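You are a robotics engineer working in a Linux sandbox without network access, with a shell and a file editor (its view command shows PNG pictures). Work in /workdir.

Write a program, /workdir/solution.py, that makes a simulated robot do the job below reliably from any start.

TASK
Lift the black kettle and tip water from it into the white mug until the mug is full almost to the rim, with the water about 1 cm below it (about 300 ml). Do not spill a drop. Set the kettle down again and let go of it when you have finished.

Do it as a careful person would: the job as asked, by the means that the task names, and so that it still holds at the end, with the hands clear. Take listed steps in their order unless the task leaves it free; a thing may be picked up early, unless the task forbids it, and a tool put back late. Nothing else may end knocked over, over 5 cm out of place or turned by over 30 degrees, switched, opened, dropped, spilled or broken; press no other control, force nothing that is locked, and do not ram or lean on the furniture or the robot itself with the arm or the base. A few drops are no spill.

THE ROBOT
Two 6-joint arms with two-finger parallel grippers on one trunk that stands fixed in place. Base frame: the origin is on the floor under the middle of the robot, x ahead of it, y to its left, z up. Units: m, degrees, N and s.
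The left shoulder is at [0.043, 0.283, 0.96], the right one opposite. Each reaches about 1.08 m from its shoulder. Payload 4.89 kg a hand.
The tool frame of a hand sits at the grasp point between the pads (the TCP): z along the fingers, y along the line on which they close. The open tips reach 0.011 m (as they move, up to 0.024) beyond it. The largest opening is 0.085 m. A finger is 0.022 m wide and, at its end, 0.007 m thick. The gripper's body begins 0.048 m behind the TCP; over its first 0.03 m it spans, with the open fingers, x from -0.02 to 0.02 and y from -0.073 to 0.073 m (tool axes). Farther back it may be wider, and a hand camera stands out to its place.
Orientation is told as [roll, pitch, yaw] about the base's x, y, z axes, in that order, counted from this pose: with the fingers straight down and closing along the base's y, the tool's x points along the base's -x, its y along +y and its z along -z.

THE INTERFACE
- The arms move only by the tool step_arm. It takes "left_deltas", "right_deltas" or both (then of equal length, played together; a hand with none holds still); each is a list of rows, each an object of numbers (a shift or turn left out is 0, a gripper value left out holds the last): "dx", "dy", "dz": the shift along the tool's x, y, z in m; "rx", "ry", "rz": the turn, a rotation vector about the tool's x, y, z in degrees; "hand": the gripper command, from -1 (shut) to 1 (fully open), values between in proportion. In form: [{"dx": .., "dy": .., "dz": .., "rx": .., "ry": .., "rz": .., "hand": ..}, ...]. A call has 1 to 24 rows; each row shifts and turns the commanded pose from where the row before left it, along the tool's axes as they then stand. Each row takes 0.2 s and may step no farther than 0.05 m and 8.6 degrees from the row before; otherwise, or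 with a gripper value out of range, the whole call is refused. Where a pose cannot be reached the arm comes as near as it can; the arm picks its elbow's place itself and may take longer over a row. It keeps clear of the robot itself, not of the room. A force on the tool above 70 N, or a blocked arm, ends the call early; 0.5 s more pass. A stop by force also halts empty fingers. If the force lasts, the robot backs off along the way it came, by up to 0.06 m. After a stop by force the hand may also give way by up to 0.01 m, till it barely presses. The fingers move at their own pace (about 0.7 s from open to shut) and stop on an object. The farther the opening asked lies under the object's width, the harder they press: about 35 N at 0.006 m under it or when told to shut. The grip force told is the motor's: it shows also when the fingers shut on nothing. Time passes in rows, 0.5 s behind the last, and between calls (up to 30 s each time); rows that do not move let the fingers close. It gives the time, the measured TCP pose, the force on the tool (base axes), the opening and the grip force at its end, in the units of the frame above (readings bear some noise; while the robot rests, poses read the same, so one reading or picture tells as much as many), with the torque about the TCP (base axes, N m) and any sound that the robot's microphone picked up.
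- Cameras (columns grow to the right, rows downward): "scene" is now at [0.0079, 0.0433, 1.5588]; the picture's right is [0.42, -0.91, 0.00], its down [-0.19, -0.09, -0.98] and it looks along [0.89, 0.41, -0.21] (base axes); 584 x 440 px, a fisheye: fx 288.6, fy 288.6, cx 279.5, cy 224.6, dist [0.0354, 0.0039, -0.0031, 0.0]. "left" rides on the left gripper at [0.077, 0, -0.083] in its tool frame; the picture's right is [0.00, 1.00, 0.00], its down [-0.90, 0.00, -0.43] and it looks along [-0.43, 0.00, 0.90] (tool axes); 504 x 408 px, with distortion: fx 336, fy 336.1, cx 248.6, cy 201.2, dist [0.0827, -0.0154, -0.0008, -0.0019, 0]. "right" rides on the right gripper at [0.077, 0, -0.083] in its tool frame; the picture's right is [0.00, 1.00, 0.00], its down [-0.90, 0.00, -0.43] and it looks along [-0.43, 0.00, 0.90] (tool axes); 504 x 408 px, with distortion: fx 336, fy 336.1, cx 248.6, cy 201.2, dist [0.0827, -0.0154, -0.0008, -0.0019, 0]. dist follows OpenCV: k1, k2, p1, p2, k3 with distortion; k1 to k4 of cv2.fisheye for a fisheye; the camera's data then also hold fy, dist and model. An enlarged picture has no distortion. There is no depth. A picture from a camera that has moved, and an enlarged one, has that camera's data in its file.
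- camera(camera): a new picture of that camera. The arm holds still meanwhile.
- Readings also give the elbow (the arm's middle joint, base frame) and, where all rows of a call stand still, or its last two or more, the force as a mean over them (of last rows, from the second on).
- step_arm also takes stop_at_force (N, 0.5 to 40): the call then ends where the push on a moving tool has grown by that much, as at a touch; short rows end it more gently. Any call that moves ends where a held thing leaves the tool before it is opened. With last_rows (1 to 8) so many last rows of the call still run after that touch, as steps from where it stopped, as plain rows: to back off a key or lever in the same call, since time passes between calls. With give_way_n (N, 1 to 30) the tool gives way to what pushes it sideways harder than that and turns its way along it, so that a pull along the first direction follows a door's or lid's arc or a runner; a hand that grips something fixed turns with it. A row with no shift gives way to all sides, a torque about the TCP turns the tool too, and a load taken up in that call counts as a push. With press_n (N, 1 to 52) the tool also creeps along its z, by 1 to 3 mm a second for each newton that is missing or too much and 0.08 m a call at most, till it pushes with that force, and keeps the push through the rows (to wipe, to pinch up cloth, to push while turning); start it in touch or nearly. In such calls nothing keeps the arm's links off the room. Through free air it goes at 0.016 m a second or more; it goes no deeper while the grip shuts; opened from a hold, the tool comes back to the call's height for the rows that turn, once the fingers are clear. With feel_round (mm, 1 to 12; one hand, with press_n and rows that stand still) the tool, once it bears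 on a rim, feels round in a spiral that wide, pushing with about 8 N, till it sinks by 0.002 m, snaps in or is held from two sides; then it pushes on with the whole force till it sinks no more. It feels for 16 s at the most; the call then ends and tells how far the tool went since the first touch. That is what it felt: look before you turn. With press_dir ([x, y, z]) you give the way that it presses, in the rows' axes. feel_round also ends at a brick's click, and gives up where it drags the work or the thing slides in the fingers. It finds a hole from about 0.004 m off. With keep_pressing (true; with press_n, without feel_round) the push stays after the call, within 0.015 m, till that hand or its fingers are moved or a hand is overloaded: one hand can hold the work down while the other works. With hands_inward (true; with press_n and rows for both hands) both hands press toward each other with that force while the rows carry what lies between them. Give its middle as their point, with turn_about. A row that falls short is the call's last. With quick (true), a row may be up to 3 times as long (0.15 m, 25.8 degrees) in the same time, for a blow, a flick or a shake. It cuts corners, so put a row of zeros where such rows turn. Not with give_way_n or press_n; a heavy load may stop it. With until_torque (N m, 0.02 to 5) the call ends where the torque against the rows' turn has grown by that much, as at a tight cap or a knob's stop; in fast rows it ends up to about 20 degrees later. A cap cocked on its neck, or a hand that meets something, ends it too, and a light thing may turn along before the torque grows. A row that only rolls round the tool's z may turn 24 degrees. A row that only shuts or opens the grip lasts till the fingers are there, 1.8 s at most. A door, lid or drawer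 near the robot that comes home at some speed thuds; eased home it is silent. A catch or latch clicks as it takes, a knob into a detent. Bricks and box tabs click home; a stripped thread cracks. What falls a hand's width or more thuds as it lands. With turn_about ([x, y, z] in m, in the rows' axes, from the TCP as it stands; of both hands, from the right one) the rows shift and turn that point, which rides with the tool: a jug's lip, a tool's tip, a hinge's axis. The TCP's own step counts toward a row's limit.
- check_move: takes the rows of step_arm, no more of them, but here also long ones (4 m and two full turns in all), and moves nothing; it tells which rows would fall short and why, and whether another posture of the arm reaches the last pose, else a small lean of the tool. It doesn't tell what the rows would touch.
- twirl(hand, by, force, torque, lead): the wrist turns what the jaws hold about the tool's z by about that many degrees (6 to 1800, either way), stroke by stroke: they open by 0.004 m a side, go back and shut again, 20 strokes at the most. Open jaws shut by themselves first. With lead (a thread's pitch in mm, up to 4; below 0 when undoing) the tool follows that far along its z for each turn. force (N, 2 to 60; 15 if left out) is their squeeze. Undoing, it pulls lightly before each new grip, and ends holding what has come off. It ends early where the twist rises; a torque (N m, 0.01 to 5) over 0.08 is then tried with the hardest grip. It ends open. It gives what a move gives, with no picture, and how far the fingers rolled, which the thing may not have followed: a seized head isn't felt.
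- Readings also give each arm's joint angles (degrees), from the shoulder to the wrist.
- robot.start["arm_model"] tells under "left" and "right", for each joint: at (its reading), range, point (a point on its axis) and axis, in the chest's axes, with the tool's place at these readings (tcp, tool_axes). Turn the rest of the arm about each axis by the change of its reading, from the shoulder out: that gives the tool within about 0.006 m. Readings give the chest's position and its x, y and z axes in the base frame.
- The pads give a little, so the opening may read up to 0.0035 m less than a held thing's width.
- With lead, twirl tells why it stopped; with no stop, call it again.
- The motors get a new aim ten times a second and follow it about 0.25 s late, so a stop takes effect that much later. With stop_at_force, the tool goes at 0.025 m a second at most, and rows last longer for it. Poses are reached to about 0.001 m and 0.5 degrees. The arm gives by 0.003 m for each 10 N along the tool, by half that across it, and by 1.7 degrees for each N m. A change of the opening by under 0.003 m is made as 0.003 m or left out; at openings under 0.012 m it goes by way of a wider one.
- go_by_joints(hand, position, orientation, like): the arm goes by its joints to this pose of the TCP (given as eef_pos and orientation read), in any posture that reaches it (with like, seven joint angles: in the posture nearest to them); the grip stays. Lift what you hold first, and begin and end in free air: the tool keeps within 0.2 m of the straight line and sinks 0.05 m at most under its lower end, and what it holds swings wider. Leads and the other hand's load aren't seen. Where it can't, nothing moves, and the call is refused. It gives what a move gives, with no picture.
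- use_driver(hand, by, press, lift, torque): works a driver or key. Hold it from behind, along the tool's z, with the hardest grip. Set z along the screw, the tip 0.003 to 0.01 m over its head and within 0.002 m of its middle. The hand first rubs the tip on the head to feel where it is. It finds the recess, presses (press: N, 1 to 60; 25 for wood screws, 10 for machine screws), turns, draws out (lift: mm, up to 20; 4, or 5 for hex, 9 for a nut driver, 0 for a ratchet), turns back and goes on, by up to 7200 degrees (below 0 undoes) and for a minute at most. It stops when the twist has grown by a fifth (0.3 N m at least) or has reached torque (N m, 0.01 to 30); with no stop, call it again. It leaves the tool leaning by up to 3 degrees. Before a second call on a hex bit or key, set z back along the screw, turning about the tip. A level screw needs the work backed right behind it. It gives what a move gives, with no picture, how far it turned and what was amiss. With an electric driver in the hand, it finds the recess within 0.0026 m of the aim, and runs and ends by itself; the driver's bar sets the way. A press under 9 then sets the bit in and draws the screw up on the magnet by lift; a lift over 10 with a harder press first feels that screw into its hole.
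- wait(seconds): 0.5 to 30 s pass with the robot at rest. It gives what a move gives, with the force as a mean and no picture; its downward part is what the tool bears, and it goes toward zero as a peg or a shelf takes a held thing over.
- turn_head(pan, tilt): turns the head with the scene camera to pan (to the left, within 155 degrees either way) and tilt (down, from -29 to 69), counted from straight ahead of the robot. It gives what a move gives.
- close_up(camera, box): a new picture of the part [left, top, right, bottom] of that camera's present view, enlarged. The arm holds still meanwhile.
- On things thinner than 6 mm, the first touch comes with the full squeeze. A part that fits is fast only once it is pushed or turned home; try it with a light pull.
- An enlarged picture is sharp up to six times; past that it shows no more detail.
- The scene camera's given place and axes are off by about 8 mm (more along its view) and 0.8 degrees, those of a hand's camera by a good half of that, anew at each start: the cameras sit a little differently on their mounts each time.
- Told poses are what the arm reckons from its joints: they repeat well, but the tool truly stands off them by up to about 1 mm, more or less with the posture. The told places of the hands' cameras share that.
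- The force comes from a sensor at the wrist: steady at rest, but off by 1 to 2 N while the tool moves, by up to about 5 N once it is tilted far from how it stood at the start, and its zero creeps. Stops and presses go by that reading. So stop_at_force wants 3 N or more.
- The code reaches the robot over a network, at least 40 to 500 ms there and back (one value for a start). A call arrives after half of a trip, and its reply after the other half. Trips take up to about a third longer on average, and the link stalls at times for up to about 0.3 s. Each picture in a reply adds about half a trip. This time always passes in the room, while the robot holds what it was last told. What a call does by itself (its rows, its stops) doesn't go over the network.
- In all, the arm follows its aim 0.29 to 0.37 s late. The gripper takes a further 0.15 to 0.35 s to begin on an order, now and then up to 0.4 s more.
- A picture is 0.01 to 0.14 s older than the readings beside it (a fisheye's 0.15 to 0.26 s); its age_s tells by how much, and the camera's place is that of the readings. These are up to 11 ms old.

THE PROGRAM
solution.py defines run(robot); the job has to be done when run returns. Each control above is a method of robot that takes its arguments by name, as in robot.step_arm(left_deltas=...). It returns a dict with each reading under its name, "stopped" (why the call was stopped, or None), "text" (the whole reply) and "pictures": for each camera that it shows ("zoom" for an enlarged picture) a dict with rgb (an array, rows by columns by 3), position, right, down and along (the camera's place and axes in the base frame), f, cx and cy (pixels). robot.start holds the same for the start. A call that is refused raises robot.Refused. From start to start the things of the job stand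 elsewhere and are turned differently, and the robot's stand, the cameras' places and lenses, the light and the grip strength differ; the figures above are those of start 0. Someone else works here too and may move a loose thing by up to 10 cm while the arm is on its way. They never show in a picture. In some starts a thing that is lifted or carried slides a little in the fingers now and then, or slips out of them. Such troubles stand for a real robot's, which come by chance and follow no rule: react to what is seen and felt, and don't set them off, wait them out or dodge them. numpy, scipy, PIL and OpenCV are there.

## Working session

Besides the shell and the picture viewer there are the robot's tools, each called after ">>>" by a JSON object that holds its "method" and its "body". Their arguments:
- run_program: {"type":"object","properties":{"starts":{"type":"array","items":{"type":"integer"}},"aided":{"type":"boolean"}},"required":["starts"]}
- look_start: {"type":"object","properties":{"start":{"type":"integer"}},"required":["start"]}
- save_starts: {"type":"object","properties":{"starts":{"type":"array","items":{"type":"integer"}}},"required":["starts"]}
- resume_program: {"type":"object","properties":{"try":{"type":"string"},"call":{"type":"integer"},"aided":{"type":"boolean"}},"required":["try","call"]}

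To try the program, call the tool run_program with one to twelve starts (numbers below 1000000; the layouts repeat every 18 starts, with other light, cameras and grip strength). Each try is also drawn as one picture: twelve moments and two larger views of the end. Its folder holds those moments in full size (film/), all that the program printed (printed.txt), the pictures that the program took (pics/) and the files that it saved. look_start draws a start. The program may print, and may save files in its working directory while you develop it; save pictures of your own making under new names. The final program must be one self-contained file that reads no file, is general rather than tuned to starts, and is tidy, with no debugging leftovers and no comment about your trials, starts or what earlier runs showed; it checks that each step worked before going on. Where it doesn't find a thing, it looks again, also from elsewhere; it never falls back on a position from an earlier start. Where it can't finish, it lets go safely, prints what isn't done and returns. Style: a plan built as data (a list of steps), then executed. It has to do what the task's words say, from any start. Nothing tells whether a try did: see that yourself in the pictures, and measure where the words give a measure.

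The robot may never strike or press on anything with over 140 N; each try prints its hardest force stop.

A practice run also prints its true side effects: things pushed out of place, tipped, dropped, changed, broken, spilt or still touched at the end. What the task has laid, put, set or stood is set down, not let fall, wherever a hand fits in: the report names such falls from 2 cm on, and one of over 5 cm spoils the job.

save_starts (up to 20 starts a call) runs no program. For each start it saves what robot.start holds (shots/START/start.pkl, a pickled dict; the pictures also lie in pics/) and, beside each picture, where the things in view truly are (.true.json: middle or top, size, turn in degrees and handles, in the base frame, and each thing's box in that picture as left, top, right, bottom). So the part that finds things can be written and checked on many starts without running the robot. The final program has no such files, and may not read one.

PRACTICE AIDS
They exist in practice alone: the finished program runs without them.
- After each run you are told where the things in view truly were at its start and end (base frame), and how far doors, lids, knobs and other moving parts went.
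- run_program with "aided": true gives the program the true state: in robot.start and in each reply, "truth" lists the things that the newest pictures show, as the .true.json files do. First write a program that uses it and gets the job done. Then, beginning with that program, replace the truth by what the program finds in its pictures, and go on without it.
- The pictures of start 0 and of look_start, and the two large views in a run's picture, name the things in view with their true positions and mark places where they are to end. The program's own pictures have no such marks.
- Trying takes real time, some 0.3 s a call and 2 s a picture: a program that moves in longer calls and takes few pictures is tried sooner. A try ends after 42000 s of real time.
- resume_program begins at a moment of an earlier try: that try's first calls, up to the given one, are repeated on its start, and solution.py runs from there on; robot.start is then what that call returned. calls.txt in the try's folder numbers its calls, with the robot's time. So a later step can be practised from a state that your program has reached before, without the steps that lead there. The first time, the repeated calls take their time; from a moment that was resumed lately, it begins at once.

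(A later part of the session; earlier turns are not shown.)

View /workdir/runs/002_start8/pics/000_scene.png

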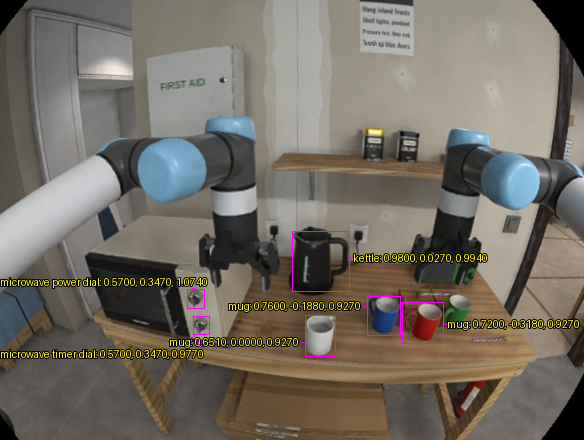

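```bash
mkdir -p /workdir/dev && cd /workdir/dev && cat > base.py <<'EOF'
import numpy as np, cv2, pickle, json, time
from scipy.spatial.transform import Rotation as Rot
from PIL import Image
HOME_AXES = np.diag([-1.0, 1.0, -1.0])
def unit(v):
    v=np.asarray(v,float); return v/np.linalg.norm(v)
def axes_of(o): return Rot.from_euler('xyz',o,degrees=True).as_matrix()@HOME_AXES
def angles_of(R): return Rot.from_matrix(R@HOME_AXES).as_euler('xyz',degrees=True)
def rot(axis,deg): return Rot.from_rotvec(unit(axis)*np.radians(deg)).as_matrix()
def frame(z,x):
    z=unit(z); x=unit(np.asarray(x,float)-z*np.dot(x,z)); return np.column_stack([x,np.cross(z,x),z])
class Arm:
    def __init__(s,start,hand):
        m=start['arm_model'][hand]; k=[0,1,3,4,5,6]
        s.at=np.array(m['at'])[k]; s.range=np.array(m['range'])[k]
        c=np.array(start['chest position'])
        s.point=np.array(m['point'])[k]+c; s.axis=np.array([unit(a) for a in np.array(m['axis'])[k]])
        s.tcp=np.array(m['tcp'])+c; s.R=np.array(m['tool_axes']).T
    def fk(s,q,full=False):
        R=np.eye(3); t=np.zeros(3); P=[];A=[]
        for i in range(6):
            P.append(R@s.point[i]+t); A.append(R@s.axis[i])
            Ri=cv2.Rodrigues(s.axis[i]*np.radians(q[i]-s.at[i]))[0]
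            t=t+R@(s.point[i]-Ri@s.point[i]); R=R@Ri
        if full: return R@s.tcp+t,R@s.R,np.array(P),np.array(A)
        return R@s.tcp+t,R@s.R
    def ik(s,p,R,q0,it=60):
        q=np.array(q0,float)
        for _ in range(it):
            pp,RR,P,A=s.fk(q,True)
            e=np.r_[p-pp,0.3*Rot.from_matrix(R@RR.T).as_rotvec()]
            if np.linalg.norm(e)<1e-5: return q,True
            J=np.vstack([np.cross(A,pp-P).T,0.3*A.T])
            d=np.degrees(np.linalg.solve(J.T@J+1e-5*np.eye(6),J.T@e))
            q=np.clip(q+d*min(1,20/np.abs(d).max()),s.range[:,0],s.range[:,1])
        return q,np.linalg.norm(e)<5e-4
    def all_ik(s,p,R,n=60):
        rng=np.random.default_rng(0); out=[]
        for _ in range(n):
            q,ok=s.ik(p,R,rng.uniform(s.range[:,0],s.range[:,1]))
            if ok and not any(np.abs(q-o).max()<2 for o in out): out.append(q)
        return out
EOF
cat > k1.py <<'EOF'
from base import *
np.set_printoptions(precision=3,suppress=True,linewidth=160)
d=pickle.load(open('../shots/0/start.pkl','rb'))
A=Arm(d,'right')
print(A.fk(A.at))
print(A.fk([0,0,90,90,90,0],True))
for name,p,R in [('fwd camdown',[1.03,-0.017,1.01],frame([1,0,0],[0,0,-1])),
  ('fwd camup',[1.03,-0.017,1.01],frame([1,0,0],[0,0,1])),
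  ('fromright camup',[1.03,-0.017,1.01],frame([0,1,0],[0,0,1])),
  ('fromright camup',[0.98,-0.017,1.01],frame([0,1,0],[0,0,1])),
  ('fromright camup',[0.98,-0.117,1.01],frame([0,1,0],[0,0,1])),
  ('45 camup',[1.03,-0.017,1.01],frame([1,1,0],[0,0,1])),
  ('top',[1.03,0.0,1.07],frame([0,0,-1],[-1,0,0])),
  ('top',[0.98,-0.1,1.07],frame([0,0,-1],[-1,0,0])),
  ('fwd30',[1.03,-0.017,1.01],frame([1,0,-0.6],[0,0,1])),
  ]:
    print(name,p)
    for q in A.all_ik(np.array(p),R): print('   ',q)
EOF
python3 k1.py
```

```text
(array([ 0.377, -0.092,  1.247]), array([[-1.   , -0.001,  0.001],
       [-0.001,  1.   ,  0.001],
       [-0.001,  0.001, -1.   ]]))
(array([ 0.552, -0.286,  1.143]), array([[-1., -0.,  0.],
       [-0.,  1.,  0.],
       [-0.,  0., -1.]]), array([[ 0.06 , -0.42 ,  0.96 ],
       [ 0.06 , -0.282,  0.96 ],
       [ 0.06 , -0.413,  1.385],
       [ 0.452, -0.413,  1.385],
       [ 0.452, -0.286,  1.385],
       [ 0.552, -0.286,  1.285]]), array([[ 0.,  0.,  1.],
       [-0.,  1.,  0.],
       [-0.,  1.,  0.],
       [ 0., -1., -0.],
       [-1., -0., -0.],
       [ 0.,  0., -1.]]))
fwd camdown [1.03, -0.017, 1.01]
fwd camup [1.03, -0.017, 1.01]
fromright camup [1.03, -0.017, 1.01]
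fromright camup [0.98, -0.017, 1.01]
fromright camup [0.98, -0.117, 1.01]
45 camup [1.03, -0.017, 1.01]
top [1.03, 0.0, 1.07]
top [0.98, -0.1, 1.07]
fwd30 [1.03, -0.017, 1.01]
    [  18.915   73.554   20.847  152.016  106.141 -169.995]
```

```bash
cd /workdir/dev && cat >> base.py <<'EOF'
def aik(A,p,R,hand='right',limits=True):
    """analytic IK (right arm geometry; mirrored for left). returns list of (q, margin)"""
    s=1 if hand=='right' else -1
    M=np.diag([1,s,1]); p=M@np.asarray(p,float); R=M@R@np.diag([1,s,1])
    b=np.array([0.06,-0.42,0.96]); W2=p-0.242*R[:,2]-b
    d=np.hypot(W2[0],W2[1]); out=[]
    if d<0.134: return out
    q1=np.arctan2(W2[1],W2[0])-np.arcsin(0.134/d)
    r=np.array([np.cos(q1),np.sin(q1),0]); n=np.array([-np.sin(q1),np.cos(q1),0]); Z=np.array([0,0,1.])
    z=R[:,2]
    for sg in (1,-1):
        q6=sg*np.arccos(np.clip(z@n,-1,1))
        phi=np.arctan2(sg*(z@r),sg*z[2])-np.pi/2
        u=np.sin(phi)*r+np.cos(phi)*Z
        W1=W2-0.1*u; a,h=W1@r,W1[2]; D=np.hypot(a,h)
        c=(D*D-.425**2-.392**2)/(2*.425*.392)
        if abs(c)>1: continue
        q3=np.arccos(c); q2=np.arctan2(a,h)-np.arctan2(.392*np.sin(q3),.425+.392*np.cos(q3))
        q5=q2+q3-phi+np.pi/2
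        x0=-u; y0=np.cross(z,x0)
        q7=np.arctan2(R[:,0]@y0,R[:,0]@x0)
        q=np.degrees([q1,q2,q3,q5,q6,q7]); q[3]=(q[3]+76)%360-76
        if not limits or ((q>=A.range[:,0])&(q<=A.range[:,1])).all(): out.append((q,0.817-D))
    return out
EOF
cat > k2.py <<'EOF'
from base import *
np.set_printoptions(precision=1,suppress=True,linewidth=160)
d=pickle.load(open('../shots/0/start.pkl','rb'))
for h in ('right','left'):
    A=Arm(d,h); print(A.at, aik(A,A.tcp,A.R,h))
    q=np.array([10,40,60,120,-70,30.]); print(aik(A,*A.fk(q),h))
A=Arm(d,'right')
for p in ([1.03,-0.017,1.01],[1.03,-0.117,1.01],[0.98,-0.017,1.01],[0.98,-0.117,1.01]):
    print(p,'rows pitch down, cols yaw; margin mm for (q6>0,q6<0)')
    print('    ',*['%9d'%y for y in range(-20,91,10)])
    for pitch in range(-10,81,10):
        row=[]
        for yaw in range(-20,91,10):
            z=rot([0,0,1],yaw)@rot([0,1,0],pitch)@[1,0,0]
            s=aik(A,p,frame(z,[0,0,1]),limits=False)
            a=[m for q,m in s if q[4]>0]; b=[m for q,m in s if q[4]<0]
            row.append('%4s/%-4s'%(int(a[0]*1e3) if a else '-',int(b[0]*1e3) if b else '-'))
        print('%4d'%pitch,*row)
EOF
python3 k2.py
```

```text
[28.9 -5.7 80.  74.4 90.  28.8] [(array([28.9, -5.6, 80. , 74.4, 90. , 28.8]), np.float64(0.1906573496912899)), (array([  28.9,   23.5,   45.7,  249.3,  -90. , -151.2]), np.float64(0.064107889434601))]
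[(array([ 10.,  40.,  60., 120., -70.,  30.]), np.float64(0.1092143375888831))]
[ 7.1 -1.4 79.  77.5 90.   7.1] [(array([ 7.1, -1.4, 79. , 77.5, 90. ,  7.1]), np.float64(0.18624952630921265)), (array([   7.1,   28.8,   40.8,  249.6,  -90. , -172.9]), np.float64(0.0511079680239207))]
[(array([ 10.,  40.,  60., 120., -70.,  30.]), np.float64(0.10933038155894748))]
[1.03, -0.017, 1.01] rows pitch down, cols yaw; margin mm for (q6>0,q6<0)
           -20       -10         0        10        20        30        40        50        60        70        80        90
 -10    -/-       -/-       -/3       -/18      -/26      -/24      -/15      -/-       -/-       -/-       -/-       -/-   
   0    -/-       -/-       -/-      10/-      17/5      15/3       3/-       -/-       -/-       -/-       -/-       -/-   
  10    -/-       -/-      10/-      26/-      33/-      31/-      22/-       5/-       -/-       -/-       -/-       -/-   
  20    -/-       -/-      17/-      31/-      38/-      37/-      29/-      16/-       -/-       -/-       -/-       -/-   
  30    -/-       -/-      14/-      26/-      32/-      32/-      25/-      14/-       -/-       -/-       -/-       -/-   
  40    -/-       -/-       0/-      11/-      16/-      15/-      10/-       -/-       -/-       -/-       -/-       -/-   
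  50    -/-       -/-       -/-       -/-       -/-       -/-       -/-       -/-       -/-       -/-       -/-       -/-   
  60    -/-       -/-       -/-       -/-       -/-       -/-       -/-       -/-       -/-       -/-       -/-       -/-   
  70    -/-       -/-       -/-       -/-       -/-       -/-       -/-       -/-       -/-       -/-       -/-       -/-   
  80    -/-       -/-       -/-       -/-       -/-       -/-       -/-       -/-       -/-       -/-       -/-       -/-   
[1.03, -0.117, 1.01] rows pitch down, cols yaw; margin mm for (q6>0,q6<0)
           -20       -10         0        10        20        30        40        50        60        70        80        90
 -10    -/3       -/28     13/46     25/58     27/60     18/54      -/41      -/22      -/0       -/-       -/-       -/-   
   0    -/-      17/5      38/25     50/37     52/39     45/32     28/15      3/-       -/-       -/-       -/-       -/-   
  10   10/-      35/-      54/-      65/8      68/9      62/1      48/-      29/-       6/-       -/-       -/-       -/-   
  20   21/-      43/-      60/-      70/-      73/-      68/-      57/-      42/-      23/-       5/-       -/-       -/-   
  30   21/-      40/-      55/-      64/-      67/-      63/-      54/-      40/-      22/-       0/-       -/-       -/-   
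  40   11/-      28/-      40/-      48/-      50/-      47/-      39/-      26/-       9/-       -/-       -/-       -/-   
  50    -/-       6/-      16/-      23/-      25/-      22/-      14/-       3/-       -/-       -/-       -/-       -/-   
  60    -/-       -/-       -/-       -/-       -/-       -/-       -/-       -/-       -/-       -/-       -/-       -/-   
  70    -/-       -/-       -/-       -/-       -/-       -/-       -/-       -/-       -/-       -/-       -/-       -/-   
  80    -/-       -/-       -/-       -/-       -/-       -/-       -/-       -/-       -/-       -/-       -/-       -/-   
[0.98, -0.017, 1.01] rows pitch down, cols yaw; margin mm for (q6>0,q6<0)
           -20       -10         0        10        20        30        40        50        60        70        80        90
 -10    -/-       -/24     12/47     31/63     39/71     37/71     24/62      1/46      -/26      -/5       -/-       -/-   
   0    -/-      12/0      38/25     55/42     64/50     62/49     51/38     31/19      4/-       -/-       -/-       -/-   
  10    4/-      31/-      55/-      71/13     79/21     79/19     70/7      54/-      33/-      11/-       -/-       -/-   
  20   17/-      41/-      62/-      76/-      84/-      84/-      77/-      64/-      47/-      29/-       9/-       -/-   
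  30   19/-      41/-      58/-      71/-      78/-      78/-      73/-      61/-      46/-      27/-       3/-       -/-   
  40   10/-      29/-      45/-      56/-      61/-      62/-      57/-      47/-      32/-      13/-       -/-       -/-   
  50    -/-       9/-      22/-      31/-      36/-      36/-      31/-      22/-       9/-       -/-       -/-       -/-   
  60    -/-       -/-       -/-       -/-       2/-       2/-       -/-       -/-       -/-       -/-       -/-       -/-   
  70    -/-       -/-       -/-       -/-       -/-       -/-       -/-       -/-       -/-       -/-       -/-       -/-   
  80    -/-       -/-       -/-       -/-       -/-       -/-       -/-       -/-       -/-       -/-       -/-       -/-   
[0.98, -0.117, 1.01] rows pitch down, cols yaw; margin mm for (q6>0,q6<0)
           -20       -10         0        10        20        30        40        50        60        70        80        90
 -10    6/48     37/73     59/93     72/105    75/108    67/103    49/90     20/72      -/50      -/33      -/31      -/-   
   0   34/21     63/50     84/71     97/83    100/87     94/80     78/64     53/40     22/9       -/-       -/-       -/-   
  10   55/-      81/19    100/41    113/54    116/56    111/49     98/31     79/3      57/-      38/-      31/-       -/-   
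  20   66/-      89/-     106/5     118/17    121/20    117/12    107/-      92/-      74/-      55/-      31/-       -/-   
  30   67/-      87/-     102/-     112/-     115/-     112/-     103/-      90/-      72/-      50/-      21/-       -/-   
  40   56/-      74/-      87/-      95/-      98/-      95/-      88/-      75/-      58/-      35/-       7/-       -/-   
  50   37/-      52/-      63/-      69/-      72/-      69/-      62/-      51/-      35/-      15/-       -/-       -/-   
  60   11/-      22/-      31/-      36/-      38/-      35/-      29/-      20/-       7/-       -/-       -/-       -/-   
  70    -/-       -/-       -/-       -/-       -/-       -/-       -/-       -/-       -/-       -/-       -/-       -/-   
  80    -/-       -/-       -/-       -/-       -/-       -/-       -/-       -/-       -/-       -/-       -/-       -/-   
```

```bash
cd /workdir/dev && cat > lib.py <<'EOF'
import numpy as np, cv2, pickle, time
from scipy.spatial.transform import Rotation as Rot
np.set_printoptions(precision=4,suppress=True,linewidth=160)
HOME_AXES = np.diag([-1.0, 1.0, -1.0])
UP=np.array([0,0,1.])
def unit(v):
    v=np.asarray(v,float); return v/np.linalg.norm(v)
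def axes_of(o): return Rot.from_euler('xyz',o,degrees=True).as_matrix()@HOME_AXES
def angles_of(R): return Rot.from_matrix(R@HOME_AXES).as_euler('xyz',degrees=True)
def rot(axis,deg): return Rot.from_rotvec(unit(axis)*np.radians(deg)).as_matrix()
def frame(z,x):
    z=unit(z); x=unit(np.asarray(x,float)-z*np.dot(x,z)); return np.column_stack([x,np.cross(z,x),z])
def heading(yaw,pitch): return rot(UP,yaw)@rot([0,1,0],pitch)@np.array([1.,0,0])
CAM_AT=np.array([0.077,0,-0.083]); CAM_AXES=np.column_stack([[0,1,0],unit([-0.9024,0,-0.431]),unit([-0.431,0,0.9024])])
def aim(eye,target,down):
    al=unit(np.asarray(target)-eye); dn=unit(np.asarray(down,float)-al*np.dot(down,al))
    R=np.column_stack([np.cross(dn,al),dn,al])@CAM_AXES.T
    return np.asarray(eye)-R@CAM_AT,R
def project(pic,P):
    d=np.atleast_2d(P)-pic['position']; c=d@np.column_stack([pic['right'],pic['down'],pic['along']])
    x,y=c[:,0]/c[:,2],c[:,1]/c[:,2]; k=pic.get('dist')
    if k is not None and pic.get('model')=='fisheye':
        r=np.hypot(x,y)+1e-12; t=np.arctan(r); s=t*(1+k[0]*t**2+k[1]*t**4+k[2]*t**6+k[3]*t**8)/r; x,y=x*s,y*s
    elif k is not None:
        r=x*x+y*y; s=1+k[0]*r+k[1]*r*r+k[4]*r**3
        x,y=x*s+2*k[2]*x*y+k[3]*(r+2*x*x),y*s+k[2]*(r+2*y*y)+2*k[3]*x*y
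    return np.column_stack([pic['cx']+pic['f']*x,pic['cy']+pic.get('fy',pic['f'])*y])
class Bot:
    def __init__(s,robot):
        s.r=robot; s.last=robot.start; s.cmd={}; s.log=[]
        for h in('left','right'): s.sync(h)
    def pose(s,h): return np.array(s.last[h+'_eef_pos']),axes_of(s.last[h+'_orientation'])
    def sync(s,h): s.cmd[h]=s.pose(h)
    def rows(s,h,poses,grip=None):
        p,R=s.cmd[h]; out=[]
        for p2,R2 in poses:
            d=R.T@(p2-p); v=np.degrees(Rot.from_matrix(R.T@R2).as_rotvec())
            row=dict(zip(('dx','dy','dz','rx','ry','rz'),map(float,np.r_[d,v])))
            if grip is not None: row['hand']=grip
            out.append(row); p,R=p2,R2
        return out
    def line(s,h,p2,R2=None,step=0.03,turn=6,start=None):
        p,R=start or s.cmd[h]; p2=np.asarray(p2,float); R2=R if R2 is None else R2
        v=Rot.from_matrix(R2@R.T).as_rotvec()
        n=max(1,int(np.ceil(max(np.linalg.norm(p2-p)/step,np.degrees(np.linalg.norm(v))/turn))))
        return [(p+(p2-p)*i/n,Rot.from_rotvec(v*i/n).as_matrix()@R) for i in range(1,n+1)]
    def play(s,h,poses,grip=None,**kw):
        for i in range(0,len(poses),24):
            part=poses[i:i+24]
            s.last=s.r.step_arm(**{h+'_deltas':s.rows(h,part,grip)},**kw); s.cmd[h]=part[-1]
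            if s.last['stopped']:
                print('STOPPED',s.last['stopped']); s.sync(h); break
        return s.last
    def move(s,h,p,R=None,grip=None,step=0.03,turn=6,**kw): return s.play(h,s.line(h,p,R,step,turn),grip,**kw)
    def grip(s,h,g,n=1): return s.play(h,[s.cmd[h]]*n,g)
    def say(s,h,tag=''):
        p,R=s.pose(h); L=s.last
        print(tag,'t',L['t'],'p',p,'err',p-s.cmd[h][0],'rerr',np.degrees(Rot.from_matrix(R@s.cmd[h][1].T).as_rotvec()).round(2),'q',L[h+'_joint angles'],'F',L[h+'_ft_force'],'T',L[h+'_torque'],'w',L[h+'_gripper_width'],L[h+'_grip_force'])
    def keep(s,name,reply):
        pickle.dump(reply,open(name+'.pkl','wb')); return reply
    def zoom(s,name,cam,pic,P,half):
        c=project(pic,P)[0]
        return s.keep(name,s.r.close_up(camera=cam,box=[int(c[0]-half),int(c[1]-half),int(c[0]+half),int(c[1]+half)]))
EOF
cat > e1.py <<'EOF'
def run(robot):
    b=Bot(robot)
    K=np.array([t['centre'] for t in robot.start['truth'] if t['name']=='kettle'][0])
    r=robot.turn_head(pan=3,tilt=32); print(r['text']); print(r.keys(), r['pictures'].keys())
    r=b.keep('scene',robot.camera(camera='scene')); print(r['text']); print(r.keys())
    r=b.zoom('scenezoom','scene',r['pictures']['scene'],K,50); print(r['text']); print({k:(v if k!='rgb' else v.shape) for k,v in r['pictures']['zoom'].items()})
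    for i,eye in enumerate(([0.55,0.0,1.15],[0.68,-0.2,1.15],[0.72,0.0,1.35])):
        p,R=aim(np.array(eye),K,UP)
        r=b.move('right',p,R); b.say('right')
        if i==0: print(r['text'], r['pictures'].keys())
        r=b.keep(f'hand{i}',robot.camera(camera='right'))
        b.zoom(f'handzoom{i}','right',r['pictures']['right'],K,120)
EOF
cat > mk.sh <<'EOF'
#!/bin/bash
cat /workdir/dev/lib.py "$@" > /workdir/solution.py
EOF
chmod +x mk.sh; sed -i "s/p,R=aim(np.array(eye),K,UP)/p,R=aim(np.array(eye),K,UP); print(p,angles_of(R))/" e1.py; python3 -c "
from lib import *
for eye in ([0.55,0.0,1.15],[0.68,-0.2,1.15],[0.72,0.0,1.35]):
    p,R=aim(np.array(eye),[0.98,0.077,0.994],UP); print(p,angles_of(R),R[:,2])
"; ./mk.sh e1.py
```

```text
[0.6614 0.0199 1.1454] [ -0.     -44.818   10.1523] [ 0.6938  0.1242 -0.7093]
[ 0.763  -0.1233  1.1429] [  0.     -43.5608  42.7173] [ 0.5063  0.4675 -0.7246]
[0.8085 0.0262 1.2844] [  0.     -11.7664  16.4969] [ 0.1955  0.0579 -0.979 ]
```

>>> {"method": "run_program", "body": {"starts": [0], "aided": true}}

```text
start 0: the program ran to its end; ended at 10 s after 12 calls; force stops 0; side effects: none; picture: runs/003_start0/film.png
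truly, at the start (base frame, m): kettle middle [0.98, 0.077, 0.994], turned -90.0 degrees; mug middle [0.831, 0.112, 0.927], turned 82.0 degrees; microwave power dial middle [0.57, 0.397, 1.074], turned to 180.0 degrees (shut 0.0, open 180.0); microwave timer dial middle [0.57, 0.397, 0.977], turned to -0.0 degrees (shut 0.0, open 300.0)
truly, at the end (base frame, m): kettle middle [0.98, 0.077, 0.994], turned -90.0 degrees; mug middle [0.831, 0.112, 0.927], turned 82.0 degrees; microwave power dial middle [0.57, 0.397, 1.074], turned to 180.0 degrees (shut 0.0, open 180.0); kettle lid middle [0.981, 0.105, 1.095], turned to -0.0 degrees (shut 0.0, open 82.0); microwave timer dial middle [0.57, 0.397, 0.977], turned to -0.0 degrees (shut 0.0, open 300.0); mug middle [0.76, -0.099, 0.927], turned 40.0 degrees; kettle switch middle [0.883, 0.053, 0.918], turned to 0.0 degrees (shut 0.0, open 14.0); mug middle [0.72, -0.229, 0.927], turned 80.0 degrees; kettle base middle [0.98, 0.108, 0.891], turned -90.0 degrees; tea tin middle [1.121, -0.235, 1.416], turned -94.0 degrees; kettle plug middle [1.168, -0.08, 1.02], turned -90.0 degrees; worktop joint sample middle [0.88, -0.302, 0.906], turned -90.0 degrees
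truly, parts that move: microwave power dial turns from 0 (shut) to 180 (open) degrees: 180 at the start, 180 to 180 on the way, 180 at the end; microwave timer dial turns from 0 (shut) to 300 (open) degrees: -0 at the start, -0 to -0 on the way, -0 at the end; kettle switch turns from 0 (shut) to 14 (open) degrees: 0 at the start, 0 to 0 on the way, 0 at the end; kettle lid turns from 0 (shut) to 82 (open) degrees: -0 at the start, -0 to -0 on the way, -0 at the end; worktop joint sample loose half slides from 0 (shut) to 6 (open) mm: -0 at the start, -0 to -0 on the way, -0 at the end
.6, 0.0, 80.0, 74.4, 90.0, 28.8]
right_elbow: [0.02, -0.434, 1.3831]
chest position: [0.0, 0.0001, 0.9599]
chest axes: [[1.0, 0.0, 0.0], [0.0, 1.0, 0.0], [0.0, 0.0, 1.0]]
head pan, tilt: [3.0, 32.1]
dict_keys(['stopped', 'text', 't', 'left_eef_pos', 'left_orientation', 'left_ft_force', 'left_torque', 'left_gripper_width', 'left_grip_force', 'left_joint angles', 'left_elbow', 'right_eef_pos', 'right_orientation', 'right_ft_force', 'right_torque', 'right_gripper_width', 'right_grip_force', 'right_joint angles', 'right_elbow', 'chest position', 'chest axes', 'head pan, tilt', 'truth', 'pictures']) dict_keys([])
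taken
dict_keys(['stopped', 'text', 'taken', 'truth', 'pictures'])
5.69 times; it has an f, cx and cy of its own
{'position': array([0.0122, 0.0052, 1.5229]), 'right': array([ 0.0526, -0.9986,  0.    ]), 'down': array([-0.5304, -0.0279, -0.8473]), 'along': array([ 0.8461,  0.0446, -0.5311]), 'f': 1642.1, 'cx': 324.8, 'cy': 396.0, 'age_s': 0.241, 'rgb': (584, 584, 3)}
[0.6614 0.0199 1.1454] [ -0.     -44.818   10.1523]
 t 4.6 p [0.6614 0.0198 1.1449] err [ 0.     -0.0001 -0.0005] rerr [0.12 0.14 0.09] q [30.3, 18.2, 0.0, 88.8, 150.0, 103.9, 14.7] F [0.3, 0.2, 1.2] T [-0.04, 0.1, -0.01] w 0.0851 0.1
t: 4.6
left_eef_pos: [0.5117, 0.2285, 1.2274]
left_orientation: [0.0, 0.0, 0.0]
left_ft_force: [0.2, 0.3, 0.0]
left_torque: [-0.02, 0.03, 0.0]
left_gripper_width: 0.0851
left_grip_force: 0.1
left_joint angles: [7.1, -1.4, 0.0, 79.0, 77.5, 90.0, 7.1]
left_elbow: [0.0489, 0.414, 1.3849]
right_eef_pos: [0.6614, 0.0198, 1.1449]
right_orientation: [0.2, -44.7, 10.1]
right_ft_force: [0.3, 0.2, 1.2]
right_torque: [-0.04, 0.1, -0.01]
right_gripper_width: 0.0851
right_grip_force: 0.1
right_joint angles: [30.3, 18.2, 0.0, 88.8, 150.0, 103.9, 14.7]
right_elbow: [0.1709, -0.3471, 1.3639]
right joints allow a turn about the tool's z of: [160.0, -190.0]
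chest position: [0.0, 0.0002, 0.9599]
chest axes: [[1.0, 0.0, 0.0], [0.0, 1.0, -0.0001], [0.0, 0.0001, 1.0]]
head pan, tilt: [3.0, 32.1] dict_keys([])
[ 0.763  -0.1233  1.1429] [  0.     -43.5608  42.7173]
 t 7.0 p [ 0.7627 -0.1245  1.1425] err [-0.0003 -0.0012 -0.0004] rerr [ 0.19  0.12 -0.01] q [4.7, 18.6, 0.0, 86.9, 142.3, 64.8, -29.4] F [0.5, -0.9, 0.1] T [0.09, 0.05, 0.11] w 0.0851 0.1
[0.8085 0.0262 1.2844] [  0.     -11.7664  16.4969]
 t 9.5 p [ 0.7968 -0.0093  1.2496] err [-0.0117 -0.0355 -0.0348] rerr [ 3.86 -6.63  6.1 ] q [19.3, 52.7, 0.0, 1.8, 73.7, 87.5, -2.8] F [0.9, -0.8, 0.5] T [0.1, 0.13, 0.04] w 0.0851 0.1
```

```bash
cd /workdir; ls runs/003_start0 runs/003_start0/*/; cat runs/003_start0/calls.txt | cut -c1-200; python3 -c "
import pickle
from PIL import Image
W=Image.new('RGB',(1168,1100))
for i,n in enumerate(['scenezoom','handzoom0','handzoom1','handzoom2']):
    import glob
    f=glob.glob('runs/003_start0/**/'+n+'.pkl',recursive=True)[0]
    d=pickle.load(open(f,'rb')); im=d['pictures']['zoom']['rgb']; print(im.shape)
    W.paste(Image.fromarray(im),((i%2)*584,(i//2)*584))
W.save('pics/a.png')
for t in d['truth']: print(t)
"
```

```text
runs/003_start0:
calls.txt
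film
film.png
hand0.pkl
hand1.pkl
hand2.pkl
handzoom0.pkl
handzoom1.pkl
handzoom2.pkl
pics
printed.txt
scene.pkl
scenezoom.pkl
solution.py

runs/003_start0/film/:
00_0s.png
01_0s.png
02_1s.png
03_1s.png
04_1s.png
05_1s.png
06_7s.png
07_7s.png
08_7s.png
09_7s.png
10_10s.png
11_10s.png

runs/003_start0/pics/:
000_left.json
000_left.png
000_right.json
000_right.png
000_scene.json
000_scene.png
002_scene.json
002_scene.png
003_zoom.json
003_zoom.png
005_right.json
005_right.png
006_zoom.json
006_zoom.png
009_right.json
009_right.png
010_zoom.json
010_zoom.png
012_right.json
012_right.png
013_zoom.json
013_zoom.png
1 1.3 s turn_head
2 1.4 s camera
3 1.6 s close_up
4 4.6 s step_arm
5 4.7 s camera
6 4.9 s close_up
7 7.0 s step_arm
8 7.0 s camera
9 7.2 s close_up
10 9.5 s step_arm
11 9.6 s camera
12 9.8 s close_up
(584, 584, 3)
(408, 504, 3)
(408, 504, 3)
(408, 504, 3)
{'name': 'kettle', 'centre': [0.98, 0.077, 0.994], 'size': [0.219, 0.156, 0.196], 'yaw': -90.0, 'tilt': 0, 'foot_top_z': [0.896, 1.092], 'handles': [[0.98, -0.017, 1.009]]}
{'name': 'mug', 'centre': [0.831, 0.112, 0.927], 'size': [0.116, 0.078, 0.095], 'yaw': 82.0, 'tilt': 0, 'foot_top_z': [0.88, 0.975], 'handles': [[0.838, 0.165, 0.935]]}
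{'name': 'microwave power dial', 'centre': [0.57, 0.397, 1.074], 'handles': [[0.57, 0.397, 1.074]], 'moves': 'turns', 'axis': [1.0, 0.0, 0.0], 'pivot': [0.584, 0.397, 1.074], 'now': 180.0, 'shut_open': [0.0, 180.0]}
{'name': 'kettle lid', 'centre': [0.981, 0.105, 1.095], 'handles': [[0.98, 0.121, 1.118]], 'moves': 'turns', 'axis': [1.0, 0.0, 0.0], 'pivot': [0.98, 0.046, 1.095], 'now': -0.0, 'shut_open': [0.0, 82.0]}
{'name': 'microwave timer dial', 'centre': [0.57, 0.397, 0.977], 'handles': [[0.57, 0.397, 0.977]], 'moves': 'turns', 'axis': [1.0, 0.0, 0.0], 'pivot': [0.584, 0.397, 0.977], 'now': -0.0, 'shut_open': [0.0, 300.0]}
{'name': 'mug', 'centre': [0.76, -0.099, 0.927], 'size': [0.116, 0.078, 0.095], 'yaw': 40.0, 'tilt': 0, 'foot_top_z': [0.88, 0.975], 'handles': [[0.801, -0.065, 0.935]]}
{'name': 'kettle switch', 'centre': [0.883, 0.053, 0.918], 'handles': [[0.879, 0.05, 0.922]], 'moves': 'turns', 'axis': [0.5, -0.87, 0.0], 'pivot': [0.917, 0.072, 0.918], 'now': 0.0, 'shut_open': [0.0, 14.0]}
{'name': 'tea tin', 'centre': [1.112, -0.099, 1.416], 'size': [0.074, 0.074, 0.113], 'yaw': -92.0, 'tilt': 0, 'foot_top_z': [1.36, 1.473]}
{'name': 'lid', 'centre': [1.112, -0.099, 1.467], 'size': [0.082, 0.082, 0.018], 'yaw': -92.0, 'tilt': 0, 'foot_top_z': [1.458, 1.476]}
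{'name': 'mug', 'centre': [0.72, -0.229, 0.927], 'size': [0.116, 0.078, 0.095], 'yaw': 80.0, 'tilt': 0, 'foot_top_z': [0.88, 0.975], 'handles': [[0.729, -0.177, 0.935]]}
{'name': 'kettle base', 'centre': [0.98, 0.108, 0.891], 'size': [0.179, 0.179, 0.023], 'yaw': -90.0, 'tilt': 0, 'foot_top_z': [0.88, 0.903]}
{'name': 'kettle plug', 'centre': [1.168, -0.08, 1.02], 'size': [0.036, 0.04, 0.043], 'yaw': -90.0, 'tilt': 90, 'foot_top_z': [1.0, 1.04]}
{'name': 'worktop joint sample', 'centre': [0.88, -0.302, 0.906], 'size': [0.205, 0.12, 0.052], 'yaw': -90.0, 'tilt': 0, 'foot_top_z': [0.88, 0.932]}
```

View /workdir/pics/a.png

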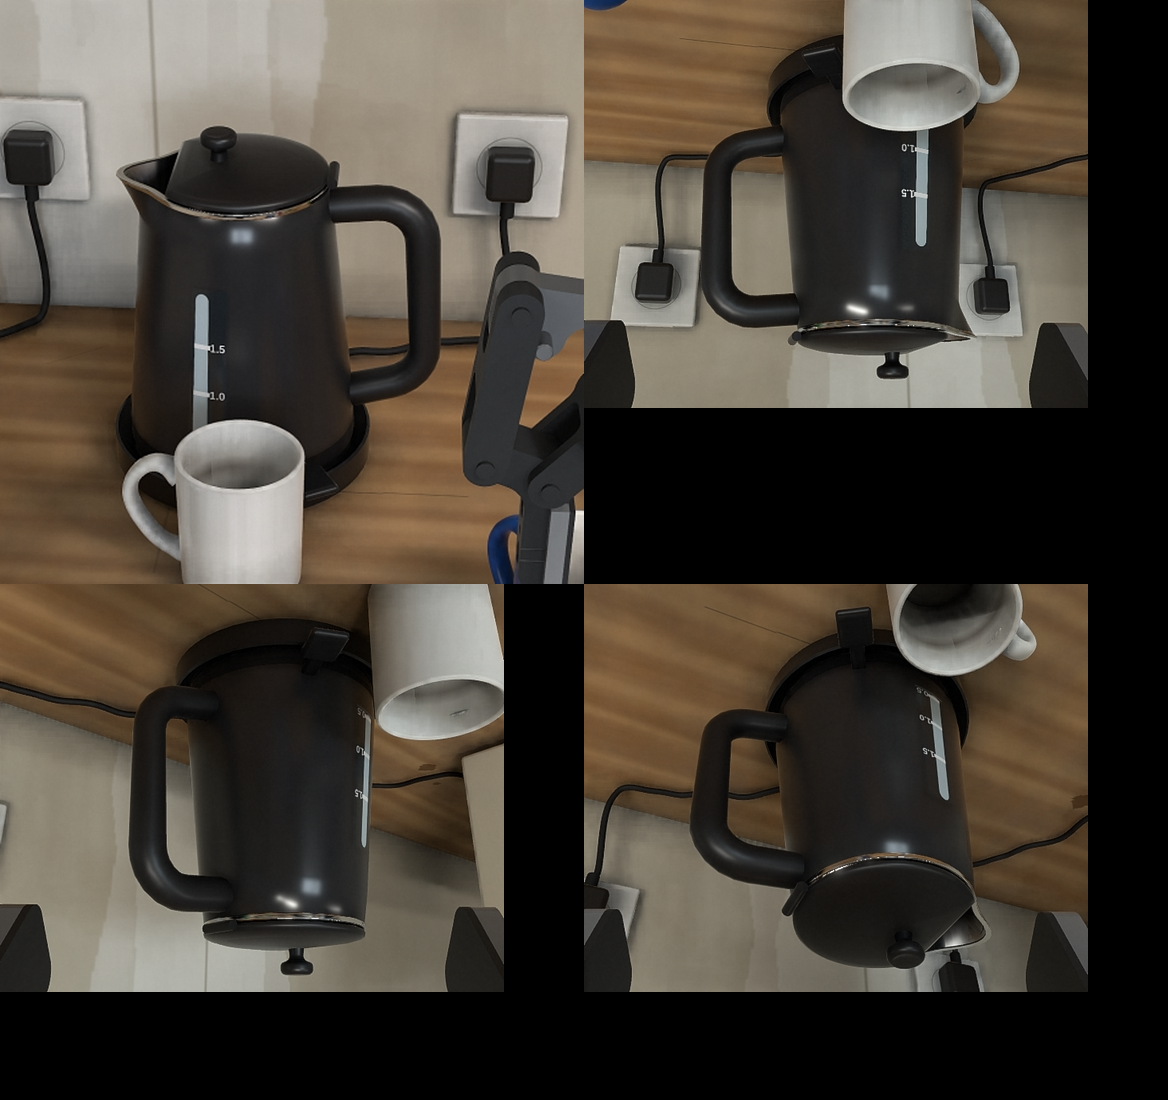

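```bash
cd /workdir/dev && cat >> lib.py <<'EOF'
def rays(pic,uv):
    uv=np.atleast_2d(np.asarray(uv,float)); x=(uv[:,0]-pic['cx'])/pic['f']; y=(uv[:,1]-pic['cy'])/pic.get('fy',pic['f'])
    k=pic.get('dist'); xy=np.column_stack([x,y])[:,None]
    if k is not None and pic.get('model')=='fisheye': xy=cv2.fisheye.undistortPoints(xy,np.eye(3),np.asarray(k,float))
    elif k is not None: xy=cv2.undistortPoints(xy,np.eye(3),np.asarray(k,float))
    d=np.column_stack([xy[:,0],np.ones(len(uv))])@np.array([pic['right'],pic['down'],pic['along']])
    return d/np.linalg.norm(d,axis=1)[:,None]
def on_plane(pic,uv,p0,n):
    d=rays(pic,uv); t=((np.asarray(p0)-pic['position'])@n)/(d@n); return pic['position']+d*t[:,None]
EOF
cat > m1.py <<'EOF'
from lib import *
from PIL import Image
outs=[]
for n in ['handzoom0','scenezoom']:
    pic=pickle.load(open(f'../runs/003_start0/{n}.pkl','rb'))['pictures']['zoom']
    ys=np.arange(0.22,-0.06,-0.0004); zs=np.arange(1.14,0.86,-0.0004)
    Y,Z=np.meshgrid(ys,zs); P=np.column_stack([np.full(Y.size,0.98),Y.ravel(),Z.ravel()])
    uv=project(pic,P).astype(np.float32).reshape(*Y.shape,2)
    im=cv2.remap(pic['rgb'],uv[...,0],uv[...,1],cv2.INTER_CUBIC)
    im=(255*(im/255.)**0.6).astype(np.uint8)
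    for y in np.arange(-0.052,0.22,0.02):
        u=int(round((0.22-y)/0.0004)); im[::4,u]=(255,0,0); cv2.putText(im,'%d'%round((y-0.108)*1000),(u+1,10),0,0.35,(255,255,0))
    for z in np.arange(0.88,1.14,0.02):
        v=int(round((1.14-z)/0.0004)); im[v,::4]=(255,0,0); cv2.putText(im,'%.2f'%z,(0,v-2),0,0.35,(255,255,0))
    outs.append(im)
Image.fromarray(np.hstack(outs)).save('../pics/a.png')
EOF
python3 m1.py
```

```text
(no output)
```

View /workdir/pics/a.png

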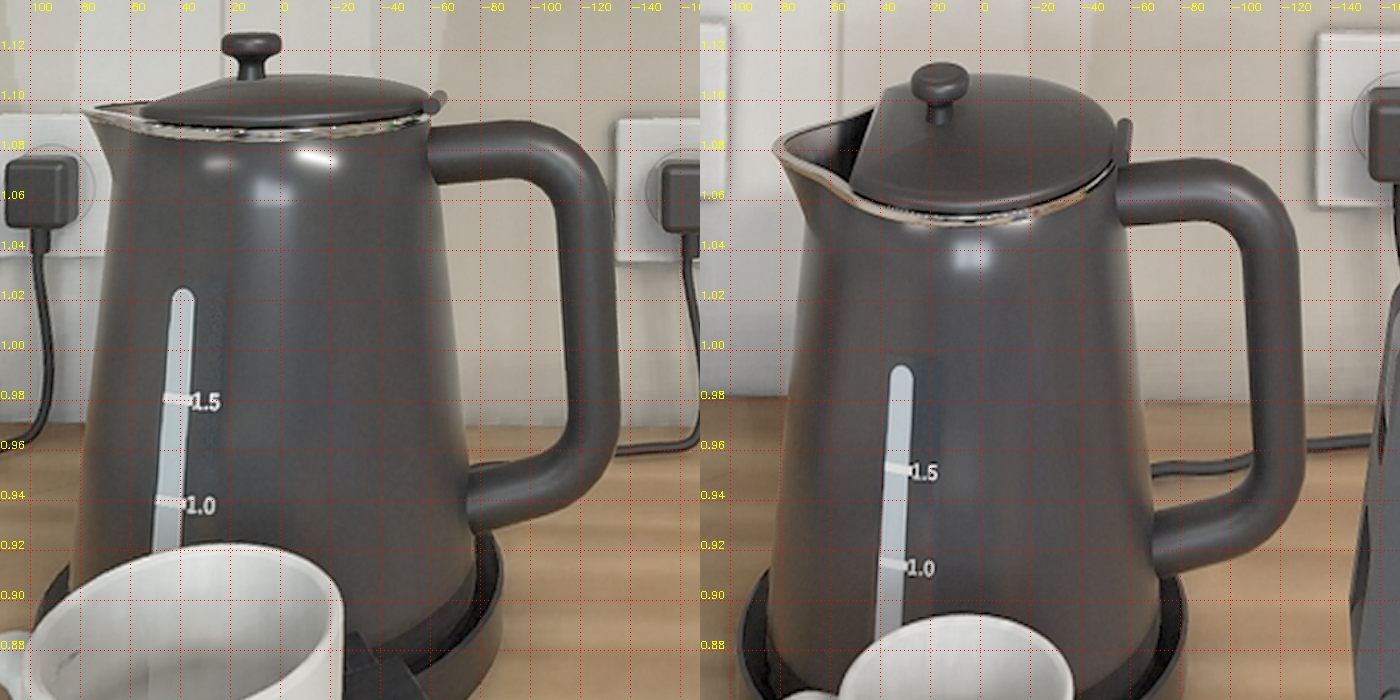

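```bash
cd /workdir/dev && cat > e2.py <<'EOF'
def T(r,names=('kettle',)):
    for t in r.get('truth',[]):
        if t['name'] in names: print('    ',{k:v for k,v in t.items() if k not in('box',)})
def run(robot):
    b=Bot(robot)
    K=np.array([t['handles'][0] for t in robot.start['truth'] if t['name']=='kettle'][0])
    ax=K+[0,0.125,0]
    robot.turn_head(pan=3,tilt=32)
    p,R=aim(np.array([0.60,0.22,1.25]),ax+[0,-0.05,0],UP)
    b.move('left',p,R); b.say('left')
    G=np.array([K[0],K[1]+0.002,1.035]); R=frame(heading(10,30),-UP)
    b.move('right',G-0.2*R[:,2],R,grip=0.1); b.say('right')
    b.move('right',G-0.07*R[:,2]); b.say('right')
    b.keep('pre',robot.camera(camera='right'))
    b.move('right',G+0.005*R[:,2],step=0.01,stop_at_force=8); b.say('right')
    b.keep('at',robot.camera(camera='right'))
    b.grip('right',-1); b.say('right')
    b.last=robot.wait(seconds=1); b.say('right')
    T(b.keep('shut',robot.camera(camera='right')))
    p=b.cmd['right'][0]
    for dz in (0.005,0.01,0.02,0.03,0.05):
        b.move('right',p+[0,0,dz],step=0.005); b.say('right')
        T(b.keep('l%d'%(dz*1000),robot.camera(camera='left')))
    b.last=robot.wait(seconds=5); b.say('right')
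    T(b.keep('end',robot.camera(camera='right')))
    print(b.last['text'])
EOF
./mk.sh e2.py
```

```text
(no output)
```

>>> {"method": "run_program", "body": {"starts": [0], "aided": true}}

```text
start 0: the program ran to its end; ended at 32 s after 22 calls; force stops 0; side effects: kettle is still touched; picture: runs/004_start0/film.png
truly, at the start (base frame, m): kettle middle [0.98, 0.077, 0.994], turned -90.0 degrees; mug middle [0.831, 0.112, 0.927], turned 82.0 degrees; microwave power dial middle [0.57, 0.397, 1.074], turned to 180.0 degrees (shut 0.0, open 180.0); microwave timer dial middle [0.57, 0.397, 0.977], turned to -0.0 degrees (shut 0.0, open 300.0)
truly, at the end (base frame, m): kettle middle [0.972, 0.064, 1.026], turned -86.0 degrees; mug middle [0.831, 0.112, 0.927], turned 82.0 degrees; kettle lid middle [0.98, 0.111, 1.119], turned to -0.0 degrees (shut 0.0, open 82.0); kettle switch middle [0.871, 0.022, 0.965], turned to -0.0 degrees (shut 0.0, open 14.0); kettle plug middle [1.168, -0.08, 1.02], turned -90.0 degrees; kettle base cord middle [1.127, -0.018, 0.903]; kettle base middle [0.98, 0.108, 0.891], turned -90.0 degrees; microwave power dial middle [0.57, 0.397, 1.074], turned to 180.0 degrees (shut 0.0, open 180.0); mug middle [0.76, -0.099, 0.927], turned 40.0 degrees; worktop joint sample middle [0.88, -0.302, 0.906], turned -90.0 degrees; microwave timer dial middle [0.57, 0.397, 0.977], turned to -0.0 degrees (shut 0.0, open 300.0); microwave plug middle [1.168, 0.29, 1.02], turned -90.0 degrees; tea tin middle [1.112, -0.099, 1.416], turned -92.0 degrees; mug middle [0.72, -0.229, 0.927], turned 80.0 degrees; microwave cord middle [1.076, 0.343, 0.903]; tea tin middle [1.121, -0.235, 1.416], turned -94.0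 degrees
truly, parts that move: microwave power dial turns from 0 (shut) to 180 (open) degrees: 180 at the start, 180 to 180 on the way, 180 at the end; microwave timer dial turns from 0 (shut) to 300 (open) degrees: -0 at the start, -0 to -0 on the way, -0 at the end; kettle lid turns from 0 (shut) to 82 (open) degrees: -0 at the start, -0 to -0 on the way, -0 at the end; kettle switch turns from 0 (shut) to 14 (open) degrees: 0 at the start, 0 to 0 on the way, -0 at the end; worktop joint sample loose half slides from 0 (shut) to 6 (open) mm: -0 at the start, -0 to -0 on the way, -0 at the end
11, 0.05] w 0.0248 34.6
     {'name': 'kettle', 'centre': [0.979, 0.072, 0.998], 'size': [0.219, 0.156, 0.196], 'yaw': -89.0, 'tilt': 3, 'foot_top_z': [0.895, 1.102], 'handles': [[0.98, -0.021, 1.017]]}
 t 22.7 p [ 0.9841 -0.0152  1.0518] err [-0.0002 -0.001  -0.0007] rerr [-0.2   0.27 -0.06] q [17.6, 58.9, 0.0, 44.6, 163.1, 96.7, 3.7] F [0.2, -0.9, -11.6] T [-1.14, -0.14, 0.05] w 0.0263 34.9
     {'name': 'kettle', 'centre': [0.975, 0.07, 1.004], 'size': [0.219, 0.156, 0.196], 'yaw': -88.0, 'tilt': 6, 'foot_top_z': [0.892, 1.116], 'handles': [[0.98, -0.022, 1.028]]}
 t 24.3 p [ 0.9843 -0.0154  1.0615] err [ 0.     -0.0012 -0.001 ] rerr [-0.25  0.26  0.05] q [17.6, 58.5, 0.0, 44.0, 162.0, 96.6, 3.6] F [0.0, -0.9, -12.4] T [-1.15, -0.12, 0.12] w 0.0278 34.3
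     {'name': 'kettle', 'centre': [0.973, 0.067, 1.009], 'size': [0.219, 0.156, 0.196], 'yaw': -87.0, 'tilt': 10, 'foot_top_z': [0.891, 1.128], 'handles': [[0.98, -0.024, 1.038]]}
 t 26.2 p [ 0.9843 -0.0152  1.0817] err [ 0.     -0.001  -0.0008] rerr [-0.07  0.09  0.01] q [17.6, 57.7, 0.0, 42.6, 160.0, 96.5, 3.8] F [0.8, -0.9, -12.9] T [-1.19, -0.1, 0.13] w 0.0289 34.7
     {'name': 'kettle', 'centre': [0.973, 0.064, 1.026], 'size': [0.219, 0.156, 0.196], 'yaw': -87.0, 'tilt': 12, 'foot_top_z': [0.903, 1.149], 'handles': [[0.979, -0.025, 1.058]]}
 t 32.0 p [ 0.9843 -0.0151  1.0817] err [ 0.     -0.0009 -0.0008] rerr [-0.07  0.09  0.01] q [17.6, 57.7, 0.0, 42.6, 160.0, 96.5, 3.8] F [0.7, -0.7, -13.1] T [-1.19, -0.14, 0.11] w 0.0289 34.8
     {'name': 'kettle', 'centre': [0.972, 0.064, 1.026], 'size': [0.219, 0.156, 0.196], 'yaw': -86.0, 'tilt': 12, 'foot_top_z': [0.902, 1.149], 'handles': [[0.979, -0.024, 1.058]]}
t: 32.0
left_eef_pos: [0.7019, 0.177, 1.2242]
left_orientation: [0.0, -34.3, -23.1]
left_ft_force: [2.2, 0.2, 0.7]
left_mean force: [1.91, 0.18, 0.74]
left_torque: [0.0, 0.27, -0.04]
left_gripper_width: 0.0851
left_grip_force: 0.0
left_joint angles: [6.1, 7.8, 0.0, 83.9, 124.7, 80.5, -14.3]
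left_elbow: [0.117, 0.4069, 1.3808]
right_eef_pos: [0.9843, -0.0151, 1.0817]
right_orientation: [-0.1, -59.9, 10.1]
right_ft_force: [0.7, -0.7, -13.1]
right_mean force: [0.81, -0.73, -13.12]
right_torque: [-1.19, -0.14, 0.11]
right_gripper_width: 0.0289
right_grip_force: 34.8
right_joint angles: [17.6, 57.7, 0.0, 42.6, 160.0, 96.5, 3.8]
right_elbow: [0.4, -0.3048, 1.187]
chest position: [0.0004, 0.0001, 0.9599]
chest axes: [[1.0, 0.0, -0.0004], [0.0, 1.0, 0.0], [0.0004, 0.0, 1.0]]
head pan, tilt: [3.1, 32.0]
```

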